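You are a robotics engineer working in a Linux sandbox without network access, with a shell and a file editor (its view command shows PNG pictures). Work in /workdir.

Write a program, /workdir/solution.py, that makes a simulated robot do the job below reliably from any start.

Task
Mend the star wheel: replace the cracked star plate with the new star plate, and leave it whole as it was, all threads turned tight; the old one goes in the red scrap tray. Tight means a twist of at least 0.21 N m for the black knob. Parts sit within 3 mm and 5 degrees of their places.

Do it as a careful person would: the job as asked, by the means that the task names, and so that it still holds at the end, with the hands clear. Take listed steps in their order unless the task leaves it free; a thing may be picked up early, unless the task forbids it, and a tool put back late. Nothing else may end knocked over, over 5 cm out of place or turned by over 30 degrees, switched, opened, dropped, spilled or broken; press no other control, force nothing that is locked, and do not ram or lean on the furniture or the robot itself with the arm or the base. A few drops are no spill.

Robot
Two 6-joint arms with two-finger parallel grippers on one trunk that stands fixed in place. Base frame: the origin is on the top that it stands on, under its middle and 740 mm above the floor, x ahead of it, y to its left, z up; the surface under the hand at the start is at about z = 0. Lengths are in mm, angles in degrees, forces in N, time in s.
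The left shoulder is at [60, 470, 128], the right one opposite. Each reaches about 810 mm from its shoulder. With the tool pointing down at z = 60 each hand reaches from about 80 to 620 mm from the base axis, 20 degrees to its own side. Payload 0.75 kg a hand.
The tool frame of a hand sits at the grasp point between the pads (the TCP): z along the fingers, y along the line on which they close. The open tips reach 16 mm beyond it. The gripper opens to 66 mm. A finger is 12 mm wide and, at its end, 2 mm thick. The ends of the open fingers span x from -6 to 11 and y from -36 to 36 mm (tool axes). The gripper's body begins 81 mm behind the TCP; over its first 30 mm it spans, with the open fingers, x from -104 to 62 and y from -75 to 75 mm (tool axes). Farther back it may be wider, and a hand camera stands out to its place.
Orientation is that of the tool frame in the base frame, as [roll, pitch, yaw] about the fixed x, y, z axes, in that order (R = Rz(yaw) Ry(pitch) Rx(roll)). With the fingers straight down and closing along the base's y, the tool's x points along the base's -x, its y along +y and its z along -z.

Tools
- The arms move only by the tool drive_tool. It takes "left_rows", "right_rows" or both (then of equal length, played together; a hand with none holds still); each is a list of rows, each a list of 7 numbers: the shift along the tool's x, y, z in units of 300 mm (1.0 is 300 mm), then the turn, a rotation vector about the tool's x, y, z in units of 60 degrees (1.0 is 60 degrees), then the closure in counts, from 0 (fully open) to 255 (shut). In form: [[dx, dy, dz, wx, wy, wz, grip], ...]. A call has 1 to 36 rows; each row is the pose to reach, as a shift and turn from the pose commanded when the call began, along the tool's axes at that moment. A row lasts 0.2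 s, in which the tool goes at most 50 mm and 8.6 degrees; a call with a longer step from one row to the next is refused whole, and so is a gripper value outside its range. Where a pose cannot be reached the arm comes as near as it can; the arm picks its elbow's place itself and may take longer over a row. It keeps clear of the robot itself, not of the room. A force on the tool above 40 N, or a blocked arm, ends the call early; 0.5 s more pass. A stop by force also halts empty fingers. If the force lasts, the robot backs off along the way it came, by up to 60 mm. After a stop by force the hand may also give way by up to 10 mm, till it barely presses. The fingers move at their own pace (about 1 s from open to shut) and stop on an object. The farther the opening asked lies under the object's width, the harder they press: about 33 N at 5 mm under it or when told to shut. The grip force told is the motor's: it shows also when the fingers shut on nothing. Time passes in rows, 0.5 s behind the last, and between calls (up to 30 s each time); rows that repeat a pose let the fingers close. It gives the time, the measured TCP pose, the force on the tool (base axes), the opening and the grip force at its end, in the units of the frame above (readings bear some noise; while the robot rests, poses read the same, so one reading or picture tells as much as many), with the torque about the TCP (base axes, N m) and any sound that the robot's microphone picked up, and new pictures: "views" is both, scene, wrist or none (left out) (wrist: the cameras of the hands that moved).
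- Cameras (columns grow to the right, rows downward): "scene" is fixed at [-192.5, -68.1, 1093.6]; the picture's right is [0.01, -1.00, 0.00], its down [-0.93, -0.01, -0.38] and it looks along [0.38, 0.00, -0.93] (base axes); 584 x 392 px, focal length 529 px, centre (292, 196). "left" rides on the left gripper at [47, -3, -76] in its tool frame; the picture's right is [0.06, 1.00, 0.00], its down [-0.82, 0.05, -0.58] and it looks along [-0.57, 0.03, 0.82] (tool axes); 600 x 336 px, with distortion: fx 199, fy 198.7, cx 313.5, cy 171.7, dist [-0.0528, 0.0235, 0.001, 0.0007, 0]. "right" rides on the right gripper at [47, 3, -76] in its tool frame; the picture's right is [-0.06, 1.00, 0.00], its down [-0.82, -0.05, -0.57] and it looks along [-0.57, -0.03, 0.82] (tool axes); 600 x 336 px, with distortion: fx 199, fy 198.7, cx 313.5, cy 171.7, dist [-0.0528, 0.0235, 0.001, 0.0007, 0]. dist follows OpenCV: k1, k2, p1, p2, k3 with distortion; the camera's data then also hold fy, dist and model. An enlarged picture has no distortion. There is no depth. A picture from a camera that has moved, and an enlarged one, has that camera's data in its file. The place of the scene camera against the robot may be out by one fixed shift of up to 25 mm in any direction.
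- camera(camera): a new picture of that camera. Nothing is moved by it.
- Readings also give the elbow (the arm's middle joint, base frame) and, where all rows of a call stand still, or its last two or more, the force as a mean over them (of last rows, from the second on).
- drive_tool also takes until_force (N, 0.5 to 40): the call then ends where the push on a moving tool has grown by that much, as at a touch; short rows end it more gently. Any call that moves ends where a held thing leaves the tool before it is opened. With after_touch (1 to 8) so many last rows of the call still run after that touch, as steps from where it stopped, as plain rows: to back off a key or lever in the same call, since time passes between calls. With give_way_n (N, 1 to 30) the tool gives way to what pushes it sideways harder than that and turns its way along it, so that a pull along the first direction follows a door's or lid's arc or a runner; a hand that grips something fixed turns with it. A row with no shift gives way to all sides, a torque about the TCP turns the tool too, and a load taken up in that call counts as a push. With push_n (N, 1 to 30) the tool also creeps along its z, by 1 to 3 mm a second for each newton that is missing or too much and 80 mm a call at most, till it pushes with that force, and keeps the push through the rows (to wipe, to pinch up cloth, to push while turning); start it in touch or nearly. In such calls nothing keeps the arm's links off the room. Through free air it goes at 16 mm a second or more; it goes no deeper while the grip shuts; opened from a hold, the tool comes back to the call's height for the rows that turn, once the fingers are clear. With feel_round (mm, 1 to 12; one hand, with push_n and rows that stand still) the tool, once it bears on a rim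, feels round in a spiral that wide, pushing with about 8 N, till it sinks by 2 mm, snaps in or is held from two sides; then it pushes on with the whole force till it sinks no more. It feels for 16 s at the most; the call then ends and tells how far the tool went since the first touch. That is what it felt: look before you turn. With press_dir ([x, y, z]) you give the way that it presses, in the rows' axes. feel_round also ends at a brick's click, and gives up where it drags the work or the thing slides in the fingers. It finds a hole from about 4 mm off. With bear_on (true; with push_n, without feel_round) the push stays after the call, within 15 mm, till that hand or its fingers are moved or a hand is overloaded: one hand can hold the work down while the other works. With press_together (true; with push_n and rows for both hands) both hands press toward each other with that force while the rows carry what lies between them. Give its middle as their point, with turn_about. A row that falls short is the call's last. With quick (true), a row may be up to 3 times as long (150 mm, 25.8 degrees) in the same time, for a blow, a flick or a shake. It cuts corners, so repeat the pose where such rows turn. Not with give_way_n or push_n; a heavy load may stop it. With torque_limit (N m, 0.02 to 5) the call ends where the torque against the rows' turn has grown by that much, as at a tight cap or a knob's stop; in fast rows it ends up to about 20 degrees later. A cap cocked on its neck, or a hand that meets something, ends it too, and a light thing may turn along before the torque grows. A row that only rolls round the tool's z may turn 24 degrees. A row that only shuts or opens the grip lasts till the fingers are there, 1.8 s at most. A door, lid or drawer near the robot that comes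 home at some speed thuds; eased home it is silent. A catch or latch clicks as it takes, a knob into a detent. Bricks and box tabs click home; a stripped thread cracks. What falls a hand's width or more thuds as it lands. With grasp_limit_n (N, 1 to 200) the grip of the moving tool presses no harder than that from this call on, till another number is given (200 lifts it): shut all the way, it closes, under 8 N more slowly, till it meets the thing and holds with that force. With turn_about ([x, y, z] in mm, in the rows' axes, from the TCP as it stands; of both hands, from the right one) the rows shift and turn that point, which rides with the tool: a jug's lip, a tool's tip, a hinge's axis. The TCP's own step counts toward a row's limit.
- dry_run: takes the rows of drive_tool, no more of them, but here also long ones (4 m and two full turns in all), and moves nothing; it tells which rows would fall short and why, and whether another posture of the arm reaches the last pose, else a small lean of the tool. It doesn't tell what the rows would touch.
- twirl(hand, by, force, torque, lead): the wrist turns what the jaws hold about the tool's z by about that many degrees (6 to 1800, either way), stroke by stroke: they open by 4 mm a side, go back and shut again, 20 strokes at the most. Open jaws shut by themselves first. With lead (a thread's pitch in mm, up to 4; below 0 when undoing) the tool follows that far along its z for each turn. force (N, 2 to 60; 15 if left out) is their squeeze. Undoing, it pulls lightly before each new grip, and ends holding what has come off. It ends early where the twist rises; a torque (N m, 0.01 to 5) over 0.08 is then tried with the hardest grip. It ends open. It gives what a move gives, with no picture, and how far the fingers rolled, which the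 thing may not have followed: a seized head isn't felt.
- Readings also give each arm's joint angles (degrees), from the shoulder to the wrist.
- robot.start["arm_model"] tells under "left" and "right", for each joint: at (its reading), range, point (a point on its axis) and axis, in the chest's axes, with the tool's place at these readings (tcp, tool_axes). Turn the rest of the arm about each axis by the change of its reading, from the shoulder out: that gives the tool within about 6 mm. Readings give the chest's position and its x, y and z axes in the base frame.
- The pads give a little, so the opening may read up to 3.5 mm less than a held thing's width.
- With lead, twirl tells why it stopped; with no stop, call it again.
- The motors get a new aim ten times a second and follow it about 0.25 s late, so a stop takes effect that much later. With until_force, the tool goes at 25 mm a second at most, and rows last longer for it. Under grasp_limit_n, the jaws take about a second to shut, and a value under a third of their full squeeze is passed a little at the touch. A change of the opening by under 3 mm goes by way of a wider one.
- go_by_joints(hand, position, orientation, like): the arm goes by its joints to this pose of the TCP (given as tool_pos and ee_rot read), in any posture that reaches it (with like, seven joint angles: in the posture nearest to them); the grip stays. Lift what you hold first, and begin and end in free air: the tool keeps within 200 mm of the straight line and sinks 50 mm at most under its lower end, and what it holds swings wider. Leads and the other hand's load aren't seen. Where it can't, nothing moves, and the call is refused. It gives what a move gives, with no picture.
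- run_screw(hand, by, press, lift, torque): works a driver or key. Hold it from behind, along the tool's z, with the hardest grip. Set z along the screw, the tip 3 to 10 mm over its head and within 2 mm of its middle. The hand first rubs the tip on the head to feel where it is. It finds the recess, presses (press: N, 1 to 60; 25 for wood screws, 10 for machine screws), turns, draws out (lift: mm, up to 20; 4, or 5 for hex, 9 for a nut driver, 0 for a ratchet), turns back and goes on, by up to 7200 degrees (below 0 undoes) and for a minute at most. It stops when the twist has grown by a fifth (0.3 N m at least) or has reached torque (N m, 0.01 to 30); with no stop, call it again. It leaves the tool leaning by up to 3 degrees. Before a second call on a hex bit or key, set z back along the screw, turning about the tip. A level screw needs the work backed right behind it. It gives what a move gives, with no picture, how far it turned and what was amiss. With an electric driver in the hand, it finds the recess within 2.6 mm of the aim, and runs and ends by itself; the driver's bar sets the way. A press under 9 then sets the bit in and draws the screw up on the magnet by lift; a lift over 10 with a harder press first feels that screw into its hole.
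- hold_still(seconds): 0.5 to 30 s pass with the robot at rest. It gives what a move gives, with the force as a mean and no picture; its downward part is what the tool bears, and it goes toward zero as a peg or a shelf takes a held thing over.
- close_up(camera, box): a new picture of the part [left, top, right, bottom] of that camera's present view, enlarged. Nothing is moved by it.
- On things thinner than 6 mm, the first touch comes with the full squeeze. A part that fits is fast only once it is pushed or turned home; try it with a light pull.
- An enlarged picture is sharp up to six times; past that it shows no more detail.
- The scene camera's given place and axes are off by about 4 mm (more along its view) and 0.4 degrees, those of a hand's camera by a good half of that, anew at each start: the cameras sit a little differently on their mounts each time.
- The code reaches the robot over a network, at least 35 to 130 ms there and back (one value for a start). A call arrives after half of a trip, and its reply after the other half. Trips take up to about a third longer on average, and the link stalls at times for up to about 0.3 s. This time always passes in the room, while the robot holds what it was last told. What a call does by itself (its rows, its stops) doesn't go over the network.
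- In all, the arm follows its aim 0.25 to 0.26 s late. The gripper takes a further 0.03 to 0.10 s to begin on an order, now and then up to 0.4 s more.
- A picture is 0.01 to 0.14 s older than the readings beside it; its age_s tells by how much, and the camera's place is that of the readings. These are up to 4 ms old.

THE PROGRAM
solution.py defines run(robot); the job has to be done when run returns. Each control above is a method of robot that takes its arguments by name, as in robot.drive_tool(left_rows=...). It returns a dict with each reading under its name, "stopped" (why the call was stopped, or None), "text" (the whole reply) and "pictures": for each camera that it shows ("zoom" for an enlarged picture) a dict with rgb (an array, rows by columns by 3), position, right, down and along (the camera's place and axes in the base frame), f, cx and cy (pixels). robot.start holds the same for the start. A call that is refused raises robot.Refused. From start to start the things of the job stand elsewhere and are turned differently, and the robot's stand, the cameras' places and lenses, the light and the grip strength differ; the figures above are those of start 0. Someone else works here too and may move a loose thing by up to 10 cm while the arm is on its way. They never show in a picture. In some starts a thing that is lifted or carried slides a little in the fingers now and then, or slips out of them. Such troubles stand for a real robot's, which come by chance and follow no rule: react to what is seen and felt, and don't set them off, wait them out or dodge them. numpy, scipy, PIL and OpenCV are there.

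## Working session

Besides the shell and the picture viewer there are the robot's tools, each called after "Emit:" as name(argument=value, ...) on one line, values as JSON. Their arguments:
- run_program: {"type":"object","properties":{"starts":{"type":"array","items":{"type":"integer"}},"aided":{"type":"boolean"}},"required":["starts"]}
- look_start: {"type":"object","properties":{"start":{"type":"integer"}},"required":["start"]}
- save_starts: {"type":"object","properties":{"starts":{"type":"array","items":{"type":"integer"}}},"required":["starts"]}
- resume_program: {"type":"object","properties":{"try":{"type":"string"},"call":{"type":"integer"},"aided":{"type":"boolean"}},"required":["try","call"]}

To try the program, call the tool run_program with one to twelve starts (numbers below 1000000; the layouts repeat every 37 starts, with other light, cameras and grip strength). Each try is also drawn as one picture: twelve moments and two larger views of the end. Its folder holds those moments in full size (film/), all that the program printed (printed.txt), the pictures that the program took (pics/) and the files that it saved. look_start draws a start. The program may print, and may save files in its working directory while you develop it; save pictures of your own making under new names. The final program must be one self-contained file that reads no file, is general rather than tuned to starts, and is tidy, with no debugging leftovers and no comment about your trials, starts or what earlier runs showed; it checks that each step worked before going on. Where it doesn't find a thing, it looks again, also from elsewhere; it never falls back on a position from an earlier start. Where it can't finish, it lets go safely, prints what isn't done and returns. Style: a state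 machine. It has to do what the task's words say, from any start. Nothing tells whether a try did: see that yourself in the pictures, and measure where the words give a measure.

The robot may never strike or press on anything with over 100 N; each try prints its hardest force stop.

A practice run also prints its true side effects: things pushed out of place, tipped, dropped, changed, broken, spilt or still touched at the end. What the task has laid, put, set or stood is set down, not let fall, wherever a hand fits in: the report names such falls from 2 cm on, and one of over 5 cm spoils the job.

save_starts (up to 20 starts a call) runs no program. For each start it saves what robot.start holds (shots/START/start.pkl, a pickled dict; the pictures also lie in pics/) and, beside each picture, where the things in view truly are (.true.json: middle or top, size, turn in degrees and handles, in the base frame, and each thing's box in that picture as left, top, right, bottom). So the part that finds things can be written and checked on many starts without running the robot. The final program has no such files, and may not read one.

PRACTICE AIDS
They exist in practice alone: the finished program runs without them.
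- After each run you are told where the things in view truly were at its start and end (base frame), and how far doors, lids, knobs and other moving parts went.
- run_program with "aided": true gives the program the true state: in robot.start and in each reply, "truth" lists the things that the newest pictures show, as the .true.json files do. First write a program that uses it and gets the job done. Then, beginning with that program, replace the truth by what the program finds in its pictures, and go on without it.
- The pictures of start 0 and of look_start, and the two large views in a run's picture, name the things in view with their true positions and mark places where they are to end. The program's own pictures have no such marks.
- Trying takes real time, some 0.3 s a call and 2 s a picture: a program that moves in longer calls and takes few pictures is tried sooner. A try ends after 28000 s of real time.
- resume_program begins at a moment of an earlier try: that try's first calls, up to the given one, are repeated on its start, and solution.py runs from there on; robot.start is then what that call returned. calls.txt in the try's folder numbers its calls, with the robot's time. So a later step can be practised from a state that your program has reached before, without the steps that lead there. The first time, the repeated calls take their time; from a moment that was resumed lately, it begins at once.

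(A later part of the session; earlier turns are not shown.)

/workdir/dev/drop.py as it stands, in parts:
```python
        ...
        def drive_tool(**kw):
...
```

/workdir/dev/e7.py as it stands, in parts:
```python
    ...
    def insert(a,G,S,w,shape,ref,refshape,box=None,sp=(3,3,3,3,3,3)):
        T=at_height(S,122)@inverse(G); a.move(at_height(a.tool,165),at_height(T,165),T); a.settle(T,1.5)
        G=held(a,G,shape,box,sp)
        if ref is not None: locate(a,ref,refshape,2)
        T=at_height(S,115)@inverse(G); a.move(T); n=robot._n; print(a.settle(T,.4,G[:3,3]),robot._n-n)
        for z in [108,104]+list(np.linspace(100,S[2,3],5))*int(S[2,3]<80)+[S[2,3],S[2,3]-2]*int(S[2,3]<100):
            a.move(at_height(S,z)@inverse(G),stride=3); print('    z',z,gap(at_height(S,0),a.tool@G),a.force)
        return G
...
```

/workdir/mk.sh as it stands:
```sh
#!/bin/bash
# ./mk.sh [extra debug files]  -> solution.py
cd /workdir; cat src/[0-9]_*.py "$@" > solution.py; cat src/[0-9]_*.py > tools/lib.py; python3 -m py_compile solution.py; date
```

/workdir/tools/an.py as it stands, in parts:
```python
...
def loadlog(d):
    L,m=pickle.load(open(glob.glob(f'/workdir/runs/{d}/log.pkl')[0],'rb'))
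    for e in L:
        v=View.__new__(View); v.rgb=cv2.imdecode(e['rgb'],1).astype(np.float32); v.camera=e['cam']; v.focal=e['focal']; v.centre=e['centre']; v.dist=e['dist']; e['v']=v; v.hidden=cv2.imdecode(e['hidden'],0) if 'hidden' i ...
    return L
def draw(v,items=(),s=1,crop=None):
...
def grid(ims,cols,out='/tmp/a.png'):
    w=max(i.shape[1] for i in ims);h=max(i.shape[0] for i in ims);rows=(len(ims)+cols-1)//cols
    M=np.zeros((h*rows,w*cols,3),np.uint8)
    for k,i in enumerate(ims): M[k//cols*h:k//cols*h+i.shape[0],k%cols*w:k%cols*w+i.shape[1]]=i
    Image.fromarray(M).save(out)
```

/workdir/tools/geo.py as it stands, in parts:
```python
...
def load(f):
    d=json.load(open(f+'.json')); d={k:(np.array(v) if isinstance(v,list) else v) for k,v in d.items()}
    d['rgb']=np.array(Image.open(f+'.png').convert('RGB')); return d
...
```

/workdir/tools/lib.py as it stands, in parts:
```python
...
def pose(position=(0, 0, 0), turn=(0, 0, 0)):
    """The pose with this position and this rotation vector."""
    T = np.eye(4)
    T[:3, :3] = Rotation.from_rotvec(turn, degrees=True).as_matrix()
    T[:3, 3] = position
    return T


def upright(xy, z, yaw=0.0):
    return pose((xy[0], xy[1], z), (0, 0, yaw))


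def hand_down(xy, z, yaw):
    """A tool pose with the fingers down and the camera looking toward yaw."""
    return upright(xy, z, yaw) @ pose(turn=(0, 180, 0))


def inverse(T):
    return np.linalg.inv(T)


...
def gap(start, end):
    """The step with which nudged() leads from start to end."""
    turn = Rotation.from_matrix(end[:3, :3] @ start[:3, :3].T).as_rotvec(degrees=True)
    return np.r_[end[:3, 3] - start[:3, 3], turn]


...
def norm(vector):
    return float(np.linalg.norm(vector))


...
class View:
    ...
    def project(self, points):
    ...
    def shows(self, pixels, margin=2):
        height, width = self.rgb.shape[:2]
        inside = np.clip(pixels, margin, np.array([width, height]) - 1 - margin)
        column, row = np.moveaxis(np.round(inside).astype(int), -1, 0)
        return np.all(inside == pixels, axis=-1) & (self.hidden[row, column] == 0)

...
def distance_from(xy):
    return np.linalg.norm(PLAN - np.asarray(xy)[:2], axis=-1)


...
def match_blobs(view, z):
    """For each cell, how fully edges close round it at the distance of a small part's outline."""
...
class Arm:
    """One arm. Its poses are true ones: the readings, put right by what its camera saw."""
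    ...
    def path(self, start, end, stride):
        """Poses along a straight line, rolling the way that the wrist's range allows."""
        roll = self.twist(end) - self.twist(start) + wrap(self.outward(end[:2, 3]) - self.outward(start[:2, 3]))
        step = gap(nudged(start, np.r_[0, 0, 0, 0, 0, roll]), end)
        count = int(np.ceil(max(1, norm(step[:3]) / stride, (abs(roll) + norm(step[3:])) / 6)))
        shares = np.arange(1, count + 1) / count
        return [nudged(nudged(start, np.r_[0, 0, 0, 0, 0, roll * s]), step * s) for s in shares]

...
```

View /workdir/runs/020_start10/film.png

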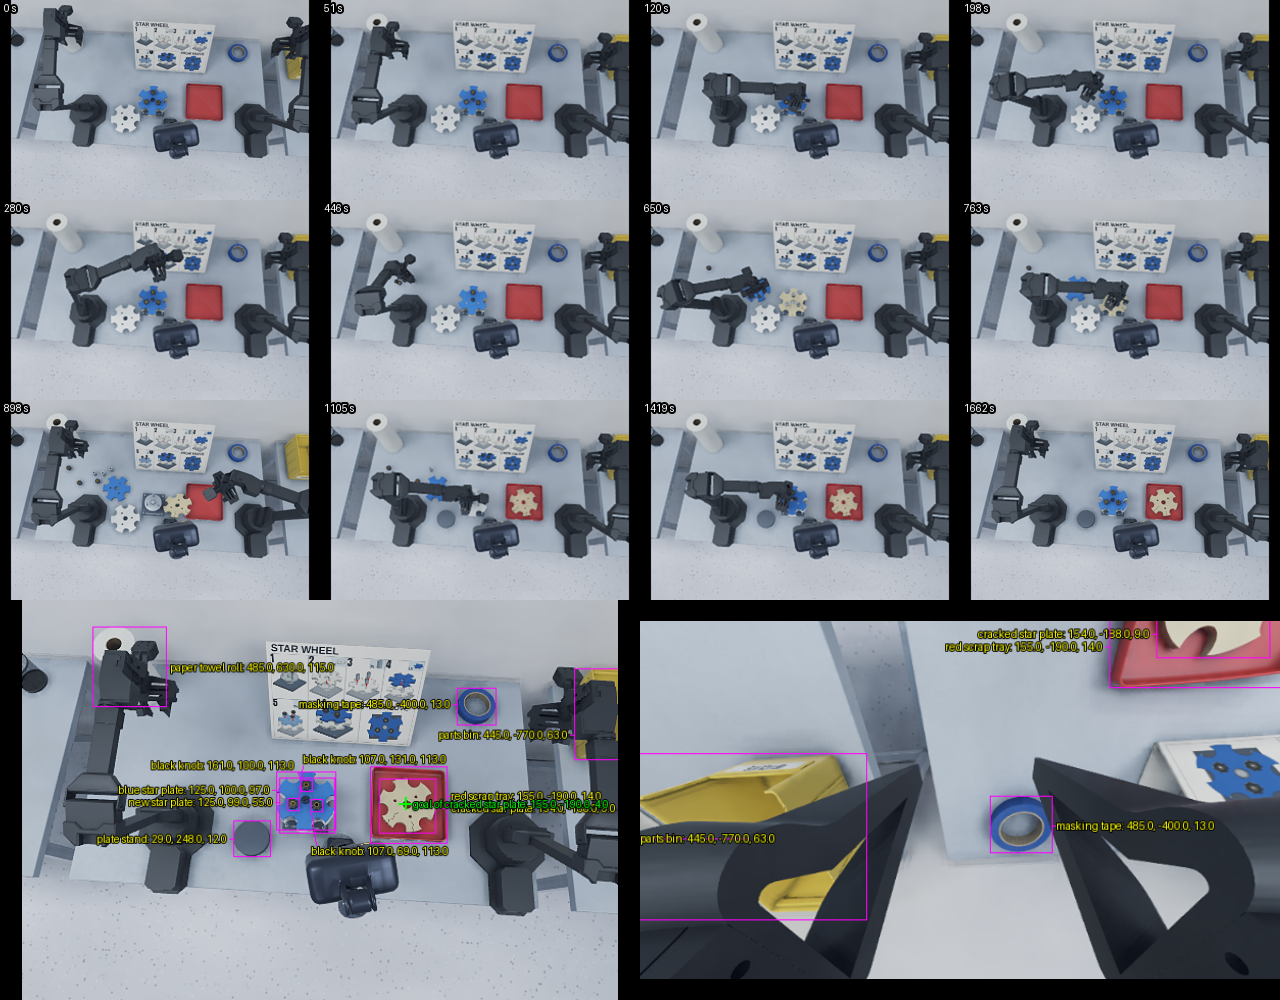

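```bash
cd /workdir && awk '/^ +\. (6[0-9]|7[0-9]|8[0-4]|19[3-9]|200) /' runs/020_start10/out.txt | sed 's/  */ /g' | cut -c1-100; echo; awk '/^ +\. (6[5-9]|7[0-5]) /' runs/020_start20/out.txt | sed 's/  */ /g' | cut -c1-100; grep -m2 '!!.*reach' runs/020_start20/out.txt | cut -c1-250; python3 - <<'E'
import json,glob
o=[]
for s in range(24):
    tr=json.load(open(glob.glob(f'/workdir/shots/{s}/pics/*scene*.true.json')[0])); tr=tr if isinstance(tr,list) else tr['things']
    o.append((s,*[int(x) for x in [t for t in tr if t['name']=='blue star plate'][0]['centre'][:2]]))
print([x for x in o if x[1:]!=(175,50)])
E
```

```text
 . 62 113.7 l [107.81 73.73 118.37] tw -158 ln 0.9 w 41.9 F [0.0, 0.4, 1.7] 0.05
 . 63 114.7 l [108.23 71.62 120.64] tw -158 ln 0.3 w 41.9 F [-0.1, -0.7, -1.8] 0.02
 . 64 115.7 l [108.03 72.22 122.03] tw -158 ln 0.3 w 41.9 F [0.1, -1.0, -1.9] 0.0
 . 65 116.7 l [107.63 72.02 122.13] tw -158 ln 0.2 w 27.7 F [0.5, -4.1, -1.6] -0.01
 . 66 120.3 l [107.53 71.51 123.12] tw 157 ln 0.1 w 27.2 F [1.1, -4.6, -4.1] -0.01
 . 67 121.3 l [107.53 71.51 123.12] tw 158 ln 0.1 w 27.2 F [-0.7, 2.4, 1.4] 0.05
 . 68 122.3 l [107.53 71.51 123.22] tw 158 ln 0.1 w 41.4 F [0.0, 2.5, -1.0] 0.01
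 . 69 126.0 l [107.03 71.21 123.12] tw -158 ln 0.3 w 41.4 F [0.0, -1.7, -0.6] 0.02
 . 72 127.3 l [108. 71.6 123.14] tw -159 ln 0.3 w 27.3 F [0.2, -4.4, 0.2] -0.01
 . 73 130.9 l [107.7 71.6 124.24] tw 157 ln 0.2 w 27.3 F [0.0, 0.8, -1.3] 0.03
 . 74 131.9 l [107.7 71.6 124.24] tw 157 ln 0.2 w 27.3 F [-0.3, 2.9, -3.5] -0.01
 . 75 132.9 l [107.9 71.2 124.12] tw 157 ln 0.5 w 41.9 F [-0.1, -1.4, 1.8] 0.01
 . 76 136.5 l [107.79 71.7 124.14] tw -158 ln 0.4 w 41.9 F [0.4, -1.1, 0.0] 0.04
 . 79 138.0 l [107.64 72.3 124.29] tw -158 ln 0.5 w 28.3 F [-0.4, 0.2, 1.0] -0.02
 . 80 141.6 l [107.74 72.61 125.38] tw 157 ln 0.3 w 28.2 F [0.5, -2.1, 5.1] -0.08
 . 81 142.6 l [107.74 72.61 125.38] tw 158 ln 0.3 w 28.2 F [-0.4, 0.8, 0.7] 0.01
 . 82 143.6 l [107.74 72.61 125.38] tw 158 ln 0.3 w 42.2 F [-0.8, 1.1, -0.6] -0.03
 . 83 147.3 l [107.33 73.01 124.58] tw -158 ln 0.5 w 42.2 F [-0.1, 0.1, -1.0] -0.01
 . 193 303.4 l [107.07 71.98 123.37] tw -158 ln 0.4 w 42.1 F [1.2, -6.5, 0.2] -0.02
 . 194 304.4 l [106.36 72.56 129.64] tw -158 ln 0.4 w 42.1 F [0.3, -1.3, -3.9] 0.04
 . 195 305.4 l [106.46 72.46 130.04] tw -158 ln 0.3 w 42.1 F [0.6, -1.3, -1.8] 0.01
 . 196 306.4 l [107.67 71.66 130.33] tw -158 ln 0.1 w 42.1 F [0.8, -3.0, 0.5] 0.03
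 . 197 307.4 l [108.28 70.97 130.22] tw -158 ln 0.4 w 27.3 F [-0.5, -3.7, -0.4] 0.02
 . 198 311.0 l [107.38 71.16 131.11] tw 158 ln 0.4 w 27.2 F [-0.5, 0.7, 0.9] -0.01
 . 199 311.8 l [107.48 71.66 132.31] tw 158 ln 0.3 w 27.2 F [-0.4, 1.8, -3.1] 0.01
 . 200 312.6 l [108.67 71.25 135.21] tw 158 ln 0.3 w 27.2 F [0.0, 0.8, -2.6] 0.0

 . 65 118.2 l [108.69 69.47 123.45] tw -158 ln 0.3 w 41.7 F [0.5, -3.2, -2.8] 0.0
 . 66 119.3 l [108.38 69.07 124.94] tw -158 ln 0.5 w 27.8 F [1.4, -6.5, 0.5] 0.0
 . 67 122.9 l [107.67 68.87 125.94] tw 157 ln 0.7 w 27.5 F [0.1, -6.1, -2.7] -0.01
 . 68 124.0 l [107.67 68.97 125.94] tw 158 ln 0.7 w 27.5 F [-0.3, -6.1, 0.3] 0.0
 . 69 125.0 l [107.58 69.47 125.45] tw 158 ln 0.6 w 42.6 F [0.2, -3.2, -0.5] 0.0
 . 70 128.7 l [107.29 69.59 125.82] tw -158 ln 0.8 w 42.6 F [0.0, 0.6, -1.9] 0.01
 . 73 130.1 l [107.12 70.01 123.82] tw -158 ln 0.1 w 42.6 F [-0.5, 4.5, -0.3] 0.01
 . 74 131.3 l [107.34 70.51 123.72] tw -158 ln 0.1 w 27.4 F [0.2, 6.3, -0.2] -0.02
 . 75 135.0 l [107.87 70.62 124.61] tw 157 ln 0.3 w 27.4 F [0.4, 4.6, 2.0] -0.03
   !! 405 596.6 left [ 78.51  17.03 101.5 ] 36.1 ["left hand out of reach, approached as far as the arm can: row 33 (row 33: the arm would meet the robot's body;"]
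   !! 408 599.5 left [ 78.51  16.84 101.29] 36.1 ["left hand out of reach, approached as far as the arm can: row 1 (row 1: the arm would meet the robot's body; s"]
[(10, 125, 100), (15, 125, 100), (19, 175, 100), (20, 125, 100), (21, 125, 100)]
```

```bash
cd /workdir && cat > dev/e10.py <<'E'

np.set_printoptions(suppress=True,precision=1,linewidth=200)
def run(robot):
    arm=Arm.__new__(Arm); 
    st=dict(robot.start)
    print('start',st['left_tool_pos'],st['left_ee_rot'],st['left_width'],st['left_joint angles'])
    rows=[[0,0,-1.1*k/15/300,0,0,-316*k/15/60,255] for k in range(1,16)]
    print('DRY',robot.dry_run(left_rows=rows)['text'][:600])
    for k in range(15):
        r=robot.drive_tool(left_rows=[rows[0]])
        print(k,r['clock'],r['left_tool_pos'],r['left_ee_rot'],r['left_width'],r['left_wrist_force'],r['left_wrist_torque'],[l for l in r['text'].split('\n') if 'row' in l or 'reach' in l or 'sound' in l])
        if k in (3,4,5): robot.camera(camera='left')
E
./mk.sh dev/e10.py; sed -n '144,150p' runs/020_start10/calls.txt
```

```text
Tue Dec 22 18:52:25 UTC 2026
144 236.0 s drive_tool
145 237.0 s drive_tool
146 238.0 s drive_tool
147 239.0 s drive_tool
148 240.2 s drive_tool
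149 242.5 s drive_tool
150 243.5 s drive_tool
```

Emit:
resume_program(try="020_start10", call=148)

```text
start 10: the program ran to its end; ended at 253 s after 19 calls; force stops 0; side effects: star knob is still touched; picture: runs/021_start10/film.png
truly, at the start (base frame, mm): new star plate middle [29.0, 248.0, 29.0], turned -52.0 degrees; blue star plate middle [125.0, 100.0, 97.0], turned -90.0 degrees; black knob middle [161.0, 100.0, 113.0], turned -90.0 degrees; black knob middle [107.0, 131.0, 113.0], turned -90.0 degrees; black knob middle [107.0, 69.0, 113.0], turned -90.0 degrees; cracked star plate middle [125.0, 100.0, 55.0], turned -90.0 degrees; red scrap tray top [155.0, -190.0, 4.0], turned -180.0 degrees; paper towel roll middle [485.0, 630.0, 115.0], turned -90.0 degrees; masking tape middle [485.0, -400.0, 13.0], turned -90.0 degrees; parts bin middle [445.0, -770.0, 63.0], turned -90.0 degrees; red scrap tray middle [155.0, -190.0, 14.0], turned -90.0 degrees
truly, at the end (base frame, mm): new star plate middle [29.0, 248.0, 29.0], turned -52.0 degrees; blue star plate middle [125.0, 100.0, 97.0], turned -90.0 degrees; black knob middle [161.0, 100.0, 113.0], turned -90.0 degrees; black knob middle [107.0, 131.0, 113.0], turned -90.0 degrees; black knob middle [106.0, 73.0, 122.0], turned -97.0 degrees; cracked star plate middle [125.0, 100.0, 55.0], turned -90.0 degrees; red scrap tray top [155.0, -190.0, 4.0], turned -180.0 degrees; plate stand middle [29.0, 248.0, 12.0], turned -72.0 degrees; red scrap tray middle [155.0, -190.0, 14.0], turned -90.0 degrees; masking tape middle [485.0, -400.0, 13.0], turned -90.0 degrees; star wheel leaflet middle [436.0, 12.0, 133.0], turned -90.0 degrees; parts bin middle [445.0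, -770.0, 63.0], turned -90.0 degrees
start [106.0, 66.6, 131.2] [179.5, -0.7, -61.7] 28.0 [83.4, 10.7, 0.0, 95.0, 0.2, 73.5, -158.4]
DRY every row is in reach
0 241.1 [109.0, 64.3, 131.3] [179.1, -1.3, -43.1] 27.3 [3.1, -8.0, -0.7] [-0.18, 0.04, -0.36] []
1 241.8 [109.7, 66.2, 131.7] [179.0, -0.7, -19.7] 27.3 [2.3, -4.6, -0.4] [-0.14, -0.08, 0.03] []
2 242.7 [110.5, 67.2, 131.6] [179.2, -0.2, 1.1] 27.3 [1.1, -2.1, 0.7] [-0.05, -0.04, -0.03] []
3 243.4 [109.9, 68.8, 131.7] [179.5, 0.0, 22.3] 27.3 [1.1, 1.2, 0.7] [-0.06, -0.08, -0.03] []
4 244.3 [109.0, 70.0, 131.7] [179.9, 0.0, 43.3] 27.3 [1.2, 4.1, 0.7] [0.01, -0.06, 0.0] []
5 245.3 [107.5, 71.2, 131.4] [-179.9, -0.2, 64.1] 27.2 [1.2, 6.0, 3.2] [0.05, -0.11, -0.04] []
6 246.2 [105.9, 71.4, 131.5] [-179.8, -0.3, 85.2] 27.2 [-1.2, 7.7, 0.2] [0.06, -0.15, -0.01] []
7 247.0 [104.2, 71.2, 131.6] [-179.9, -0.3, 106.3] 27.2 [-0.3, 2.1, -0.7] [0.24, 0.03, -0.01] []
8 247.8 [102.7, 70.4, 131.6] [-180.0, -0.2, 127.3] 27.2 [-1.0, 1.7, -1.3] [0.2, 0.02, -0.01] []
9 248.6 [101.8, 69.1, 131.6] [-179.7, -0.2, 148.3] 27.2 [-0.8, 0.3, -0.3] [0.17, 0.06, 0.0] []
10 249.4 [101.2, 68.1, 131.8] [-179.5, -0.2, 169.0] 27.2 [-1.5, -2.8, -2.3] [0.07, 0.02, -0.06] []
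11 250.2 [101.2, 66.6, 132.6] [-179.2, -0.4, -169.7] 27.2 [-1.3, -3.0, -3.3] [-0.08, 0.02, -0.02] []
12 250.9 [101.7, 65.2, 133.2] [-179.0, -0.8, -148.8] 27.2 [0.4, -3.5, -3.0] [-0.17, 0.05, 0.0] []
13 251.8 [103.4, 67.2, 133.4] [-179.7, -0.7, -127.5] 27.2 [0.0, -0.8, -0.5] [0.05, -0.05, -0.01] []
14 252.6 [103.5, 67.2, 133.5] [-180.0, -0.8, -106.3] 27.2 [-1.0, -0.3, -1.3] [0.0, 0.04, -0.01] []
```

```bash
cd /workdir && cat > dev/e10.py <<'E'

np.set_printoptions(suppress=True,precision=1,linewidth=200)
def rd(r):
    T=pose(r['left_tool_pos']); T[:3,:3]=Rotation.from_euler('xyz',r['left_ee_rot'],degrees=True).as_matrix(); return T
def run(robot):
    def show(r): print(r['clock'],r['left_tool_pos'],r['left_ee_rot'],r['left_width'],r['left_wrist_force'],[l for l in r['text'].split('\n') if 'row' in l or 'reach' in l or 'sound' in l]); return r
    rows=[[0,0,-1.097*k/15/300,0,0,-316*k/15/60,255] for k in range(1,16)]
    show(robot.drive_tool(left_rows=rows))
    show(robot.drive_tool(left_rows=[[0]*6+[93]]))
    r=show(robot.drive_tool(left_rows=[[0,0,-.1,0,0,0,93]]))
    cur=rd(r); way=np.array([107,69])/norm([107,69])
    for g in (93,0):
      for z in (84,125,165):
        o=[]
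        for yaw in range(0,360,20):
            lo,hi=60,200
            while hi-lo>3:
                d=(lo+hi)/2; s=gap(np.eye(4),inverse(cur)@hand_down(d*way,z,yaw))
                t=robot.dry_run(left_rows=[[*map(float,s[:3]/300),*map(float,s[3:]/60),g]])['text']
                if 'body' in t: lo=d; last=t
                else: hi=d
            o.append(round(hi))
        print(g,z,o)
    print(last)
E
./mk.sh dev/e10.py
```

```text
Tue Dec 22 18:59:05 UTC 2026
```

Emit:
resume_program(try="020_start10", call=148)

```text
start 10: the program ran to its end; ended at 310 s after 651 calls; force stops 1, the hardest at 40 N; side effects: none; picture: runs/022_start10/film.png
truly, at the start (base frame, mm): new star plate middle [29.0, 248.0, 29.0], turned -52.0 degrees; blue star plate middle [125.0, 100.0, 97.0], turned -90.0 degrees; black knob middle [161.0, 100.0, 113.0], turned -90.0 degrees; black knob middle [107.0, 131.0, 113.0], turned -90.0 degrees; black knob middle [107.0, 69.0, 113.0], turned -90.0 degrees; cracked star plate middle [125.0, 100.0, 55.0], turned -90.0 degrees; red scrap tray top [155.0, -190.0, 4.0], turned -180.0 degrees; paper towel roll middle [485.0, 630.0, 115.0], turned -90.0 degrees; masking tape middle [485.0, -400.0, 13.0], turned -90.0 degrees; parts bin middle [445.0, -770.0, 63.0], turned -90.0 degrees; red scrap tray middle [155.0, -190.0, 14.0], turned -90.0 degrees
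truly, at the end (base frame, mm): new star plate middle [29.0, 248.0, 29.0], turned -52.0 degrees; blue star plate middle [125.0, 100.0, 97.0], turned -90.0 degrees; spacer middle [107.0, 131.0, 76.0], turned -90.0 degrees; black knob middle [161.0, 100.0, 113.0], turned -90.0 degrees; black knob middle [107.0, 131.0, 113.0], turned -90.0 degrees; black knob middle [107.0, 69.0, 120.0], turned -66.0 degrees; cracked star plate middle [125.0, 100.0, 55.0], turned -90.0 degrees; red scrap tray top [155.0, -190.0, 4.0], turned -180.0 degrees; plate stand middle [29.0, 248.0, 12.0], turned -72.0 degrees; red scrap tray middle [155.0, -190.0, 14.0], turned -90.0 degrees; star wheel leaflet middle [436.0, 12.0, 133.0], turned -90.0 degrees; masking tape middle [485.0, -400.0, 13.0], turned -90.0 degrees; parts bin middle [445.0, -770.0, 63.0], turned -90.0 degrees
242.3 [118.1, 85.2, 131.7] [-179.2, -2.5, 61.8] 0.1 [-0.1, 0.8, -0.4] ['stopped in row 8 (left hand): the force on the tool passed its limit at 40 N (the readings are from after the stop); the commanded pose is now the measured one']
244.1 [118.1, 85.1, 131.8] [-179.2, -2.5, 61.8] 41.6 [-0.4, 2.6, -0.1] []
244.9 [118.7, 82.7, 154.8] [-178.8, -3.2, 61.9] 41.6 [-0.6, 0.7, -2.8] []
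93 84 [62, 62, 62, 62, 64, 75, 75, 62, 64, 86, 97, 95, 62, 62, 73, 71, 67, 62]
93 125 [62, 62, 62, 62, 62, 62, 62, 62, 62, 78, 84, 78, 62, 62, 62, 62, 62, 62]
93 165 [62, 62, 62, 62, 62, 62, 62, 62, 62, 67, 71, 62, 62, 62, 62, 62, 62, 62]
0 84 [62, 62, 62, 62, 64, 75, 75, 62, 64, 86, 97, 95, 62, 62, 73, 71, 67, 62]
0 125 [62, 62, 62, 62, 62, 62, 62, 62, 62, 78, 84, 78, 62, 62, 62, 62, 62, 62]
0 165 [62, 62, 62, 62, 62, 62, 62, 62, 62, 67, 71, 62, 62, 62, 62, 62, 62, 62]
left hand would fall short: row 1 (row 1: the arm would meet the robot's body; short by 5.0 mm and 3.0 degrees; no clear posture reaches the last pose from here; it does with the tool turned by [14.0, 5.0, 0.0] degrees about the base axes)
```

```bash
cd /workdir && cat > dev/e10.py <<'E'

def run(robot):
    def show(r): print(r['clock'],r['left_tool_pos'],r['left_ee_rot'],r['left_width'],r['left_wrist_force'],r['left_wrist_torque'],[l[:70] for l in r['text'].split('\n') if 'row' in l or 'reach' in l or 'sound' in l]); return r
    rows=[[0,0,-1.097*k/15/300,0,0,-316*k/15/60,255] for k in range(1,16)]
    robot.camera(camera='left')
    for n in (4,2,2,2,2):
        show(robot.drive_tool(left_rows=rows[:n],views='wrist'))
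E
./mk.sh dev/e10.py
```

```text
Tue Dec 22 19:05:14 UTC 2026
```

Emit:
resume_program(try="020_start10", call=148)

```text
start 10: the program ran to its end; ended at 246 s after 6 calls; force stops 0; side effects: star knob is still touched; picture: runs/023_start10/film.png
truly, at the start (base frame, mm): new star plate middle [29.0, 248.0, 29.0], turned -52.0 degrees; blue star plate middle [125.0, 100.0, 97.0], turned -90.0 degrees; black knob middle [161.0, 100.0, 113.0], turned -90.0 degrees; black knob middle [107.0, 131.0, 113.0], turned -90.0 degrees; black knob middle [107.0, 69.0, 113.0], turned -90.0 degrees; cracked star plate middle [125.0, 100.0, 55.0], turned -90.0 degrees; red scrap tray top [155.0, -190.0, 4.0], turned -180.0 degrees; paper towel roll middle [485.0, 630.0, 115.0], turned -90.0 degrees; masking tape middle [485.0, -400.0, 13.0], turned -90.0 degrees; parts bin middle [445.0, -770.0, 63.0], turned -90.0 degrees; red scrap tray middle [155.0, -190.0, 14.0], turned -90.0 degrees
truly, at the end (base frame, mm): new star plate middle [29.0, 248.0, 29.0], turned -52.0 degrees; blue star plate middle [125.0, 100.0, 97.0], turned -90.0 degrees; black knob middle [161.0, 100.0, 113.0], turned -90.0 degrees; black knob middle [107.0, 131.0, 113.0], turned -90.0 degrees; black knob middle [121.0, 73.0, 125.0], turned 135.0 degrees; cracked star plate middle [125.0, 100.0, 55.0], turned -90.0 degrees; red scrap tray top [155.0, -190.0, 4.0], turned -180.0 degrees; plate stand middle [29.0, 248.0, 12.0], turned -72.0 degrees; red scrap tray middle [155.0, -190.0, 14.0], turned -90.0 degrees; masking tape middle [485.0, -400.0, 13.0], turned -90.0 degrees; star wheel leaflet middle [436.0, 12.0, 133.0], turned -90.0 degrees; parts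 bin middle [445.0, -770.0, 63.0], turned -90.0 degrees
241.8 [119.6, 72.4, 131.3] [179.7, -0.7, 21.4] 20.1 [6.6, 3.5, -0.7] [-0.13, -0.04, -0.38] []
242.8 [112.5, 79.7, 131.9] [-179.6, -1.4, 63.6] 20.0 [0.2, 18.4, 6.4] [0.16, -0.05, -0.22] []
243.8 [101.6, 80.7, 132.2] [180.0, -2.0, 106.3] 20.0 [-3.0, 24.1, 5.7] [0.35, 0.01, 0.03] []
244.8 [93.4, 74.6, 132.1] [-179.9, -1.1, 148.0] 20.0 [-4.6, 15.2, -1.0] [0.29, 0.12, 0.08] []
245.8 [104.6, 68.5, 136.3] [-178.9, -0.2, -169.6] 20.0 [0.1, 1.6, -0.2] [0.13, 0.02, 0.02] []
```

```bash
cd /workdir && ls runs/023_start10/pics | head -20 | tr '\n' ' '; python3 - <<'E'
import sys; sys.path.insert(0,'/workdir/tools')
from an import *
fs=sorted(glob.glob('runs/023_start10/pics/*left.png'))[-6:-2]
L=loadlog('020_start10')
grid([cv2.resize(np.array(Image.open(f).convert('RGB'))[90:258,160:460],None,fx=2,fy=2) for f in fs[:3]]+[draw(L[53]['v'])],2)
E
```

```text
180_left.json 180_left.png 181_left.json 181_left.png 182_left.json 182_left.png 183_left.json 183_left.png 184_left.json 184_left.png 185_left.json 185_left.png 
```

View /tmp/a.png

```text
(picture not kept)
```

```bash
cd /workdir
python3 - <<'E'
import sys; sys.path.insert(0,'/workdir/tools')
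from an import *
ims=[]
for d,p,k0 in (('020_start12',(190,264,10),100),('020_start5',(193,522,10),150)):
  L=loadlog(d); n=0
  for k,e in enumerate(L):
    if e['by']=='search' and k>k0:
        v=e['v']; u=v.project(np.array(p,float))
        if v.shows(u,10):
            sc=(match_blobs(v,14)*(distance_from(p)<12)).max(); print(d,k,v.camera[:3,3].round(),round(sc,2),[j for j in range(k+1,min(len(L),k+13)) if L[j]['by']=='spot_small_part' and all(L[i]['by']=='spot_small_part' for i in range(k+1,j)) and norm(L[j]['v'].project(np.array(p,float))-(300,168))<90])
            n+=1
            if n<=2: ims.append(draw(v,[[p]]))
grid(ims,2)
E
cat > dev/e10.py <<'E'

def run(robot):
    r=robot.start
    cur=pose(r['left_tool_pos']); cur[:3,:3]=Rotation.from_euler('xyz',r['left_ee_rot'],degrees=True).as_matrix()
    for az in (0,-25):
     for yaw in (0,90,170):
        o=[]
        for tilt in (0,15,30,45,60):
            lo,hi=60,220
            while hi-lo>3:
                d=(lo+hi)/2; T=upright((60,470),0,az)@pose((d,0,10),(0,tilt,0))@hand_down((0,0),0,yaw)@pose((-3.5,0,-11.5)); s=gap(np.eye(4),inverse(cur)@T)
                t=robot.dry_run(left_rows=[[*map(float,s[:3]/300),*map(float,s[3:]/60),93]])['text']
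                if 'short' in t: lo=d
                else: hi=d
            o.append(round(hi))
        print(az,yaw,o)
E
./mk.sh dev/e10.py
```

```text
020_start12 109 [204. 371. 357.] 0.38 []
020_start12 122 [140. 392. 357.] 0.34 []
020_start12 135 [168. 429. 354.] 0.37 [143, 147]
020_start12 148 [195. 244. 353.] 0.41 []
020_start12 159 [125. 379. 356.] 0.36 []
020_start12 186 [168. 424. 354.] 0.37 [198]
020_start12 199 [116. 364. 354.] 0.4 []
020_start12 333 [135. 270. 356.] 0.4 []
020_start12 359 [223. 169. 354.] 0.49 []
020_start12 372 [ 85. 286. 357.] 0.44 []
020_start12 385 [100. 315. 357.] 0.44 []
020_start12 408 [ 86. 216. 352.] 0.38 []
020_start12 421 [ 85. 272. 355.] 0.46 []
020_start12 459 [169.  68. 352.] 0.54 []
020_start12 472 [ 85. 145. 356.] 0.38 []
020_start12 488 [ 87.  67. 347.] 0.42 []
020_start12 514 [ 86.  63. 347.] 0.45 []
020_start12 527 [132.  14. 353.] 0.43 []
020_start5 286 [163. 448. 360.] 0.57 [290]
020_start5 294 [165. 508. 357.] 0.59 [297]
020_start5 301 [165. 507. 359.] 0.61 [304]
020_start5 307 [166. 505. 358.] 0.57 [310]
020_start5 313 [164. 508. 358.] 0.63 [316]
020_start5 320 [163. 508. 359.] 0.61 [323]
020_start5 326 [169. 505. 358.] 0.6 [329]
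020_start5 333 [165. 509. 358.] 0.59 [336]
020_start5 340 [164. 507. 356.] 0.57 [343]
020_start5 347 [165. 507. 360.] 0.58 [350]
020_start5 353 [167. 505. 358.] 0.63 [356]
020_start5 359 [165. 505. 357.] 0.63 [362]
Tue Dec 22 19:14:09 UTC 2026
```

View /tmp/a.png

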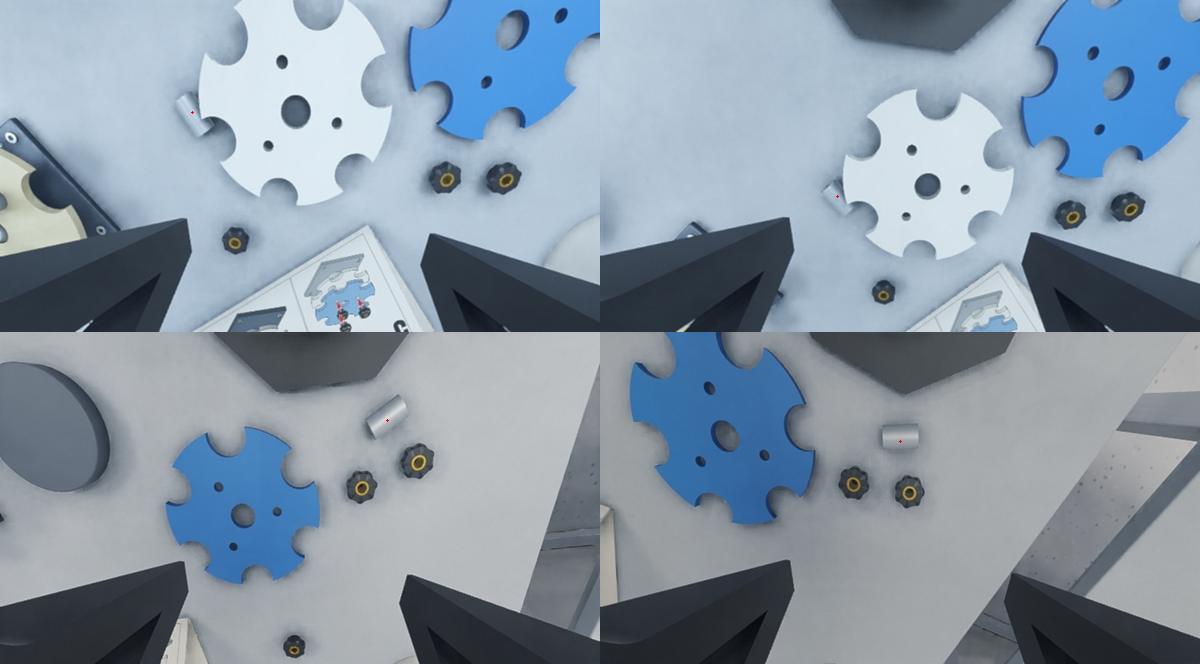

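Emit:
resume_program(try="020_start10", call=2)

```text
start 10: the program ran to its end; ended at 21 s after 180 calls; force stops 0; side effects: none; picture: runs/024_start10/film.png
truly, at the start (base frame, mm): new star plate middle [29.0, 248.0, 29.0], turned -52.0 degrees; blue star plate middle [125.0, 100.0, 97.0], turned -90.0 degrees; black knob middle [161.0, 100.0, 113.0], turned -90.0 degrees; black knob middle [107.0, 131.0, 113.0], turned -90.0 degrees; black knob middle [107.0, 69.0, 113.0], turned -90.0 degrees; cracked star plate middle [125.0, 100.0, 55.0], turned -90.0 degrees; red scrap tray top [155.0, -190.0, 4.0], turned -180.0 degrees; paper towel roll middle [485.0, 630.0, 115.0], turned -90.0 degrees; masking tape middle [485.0, -400.0, 13.0], turned -90.0 degrees; parts bin middle [445.0, -770.0, 63.0], turned -90.0 degrees; red scrap tray middle [155.0, -190.0, 14.0], turned -90.0 degrees
truly, at the end (base frame, mm): new star plate middle [29.0, 248.0, 29.0], turned -52.0 degrees; blue star plate middle [125.0, 100.0, 97.0], turned -90.0 degrees; black knob middle [161.0, 100.0, 113.0], turned -90.0 degrees; black knob middle [107.0, 131.0, 113.0], turned -90.0 degrees; black knob middle [107.0, 69.0, 113.0], turned -90.0 degrees; cracked star plate middle [125.0, 100.0, 55.0], turned -90.0 degrees; red scrap tray top [155.0, -190.0, 4.0], turned -180.0 degrees; paper towel roll middle [485.0, 630.0, 115.0], turned -90.0 degrees; masking tape middle [485.0, -400.0, 13.0], turned -90.0 degrees; red scrap tray middle [155.0, -190.0, 14.0], turned -90.0 degrees; parts bin middle [445.0, -770.0, 63.0], turned -90.0 degrees; plate stand middle [29.0, 248.0, 12.0], turned -72.0 degrees
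0 0 [130, 112, 105, 102, 108]
0 90 [170, 152, 138, 135, 128]
0 170 [152, 132, 122, 120, 118]
-25 0 [132, 115, 108, 108, 112]
-25 90 [178, 160, 148, 145, 138]
-25 170 [155, 140, 132, 130, 128]
```

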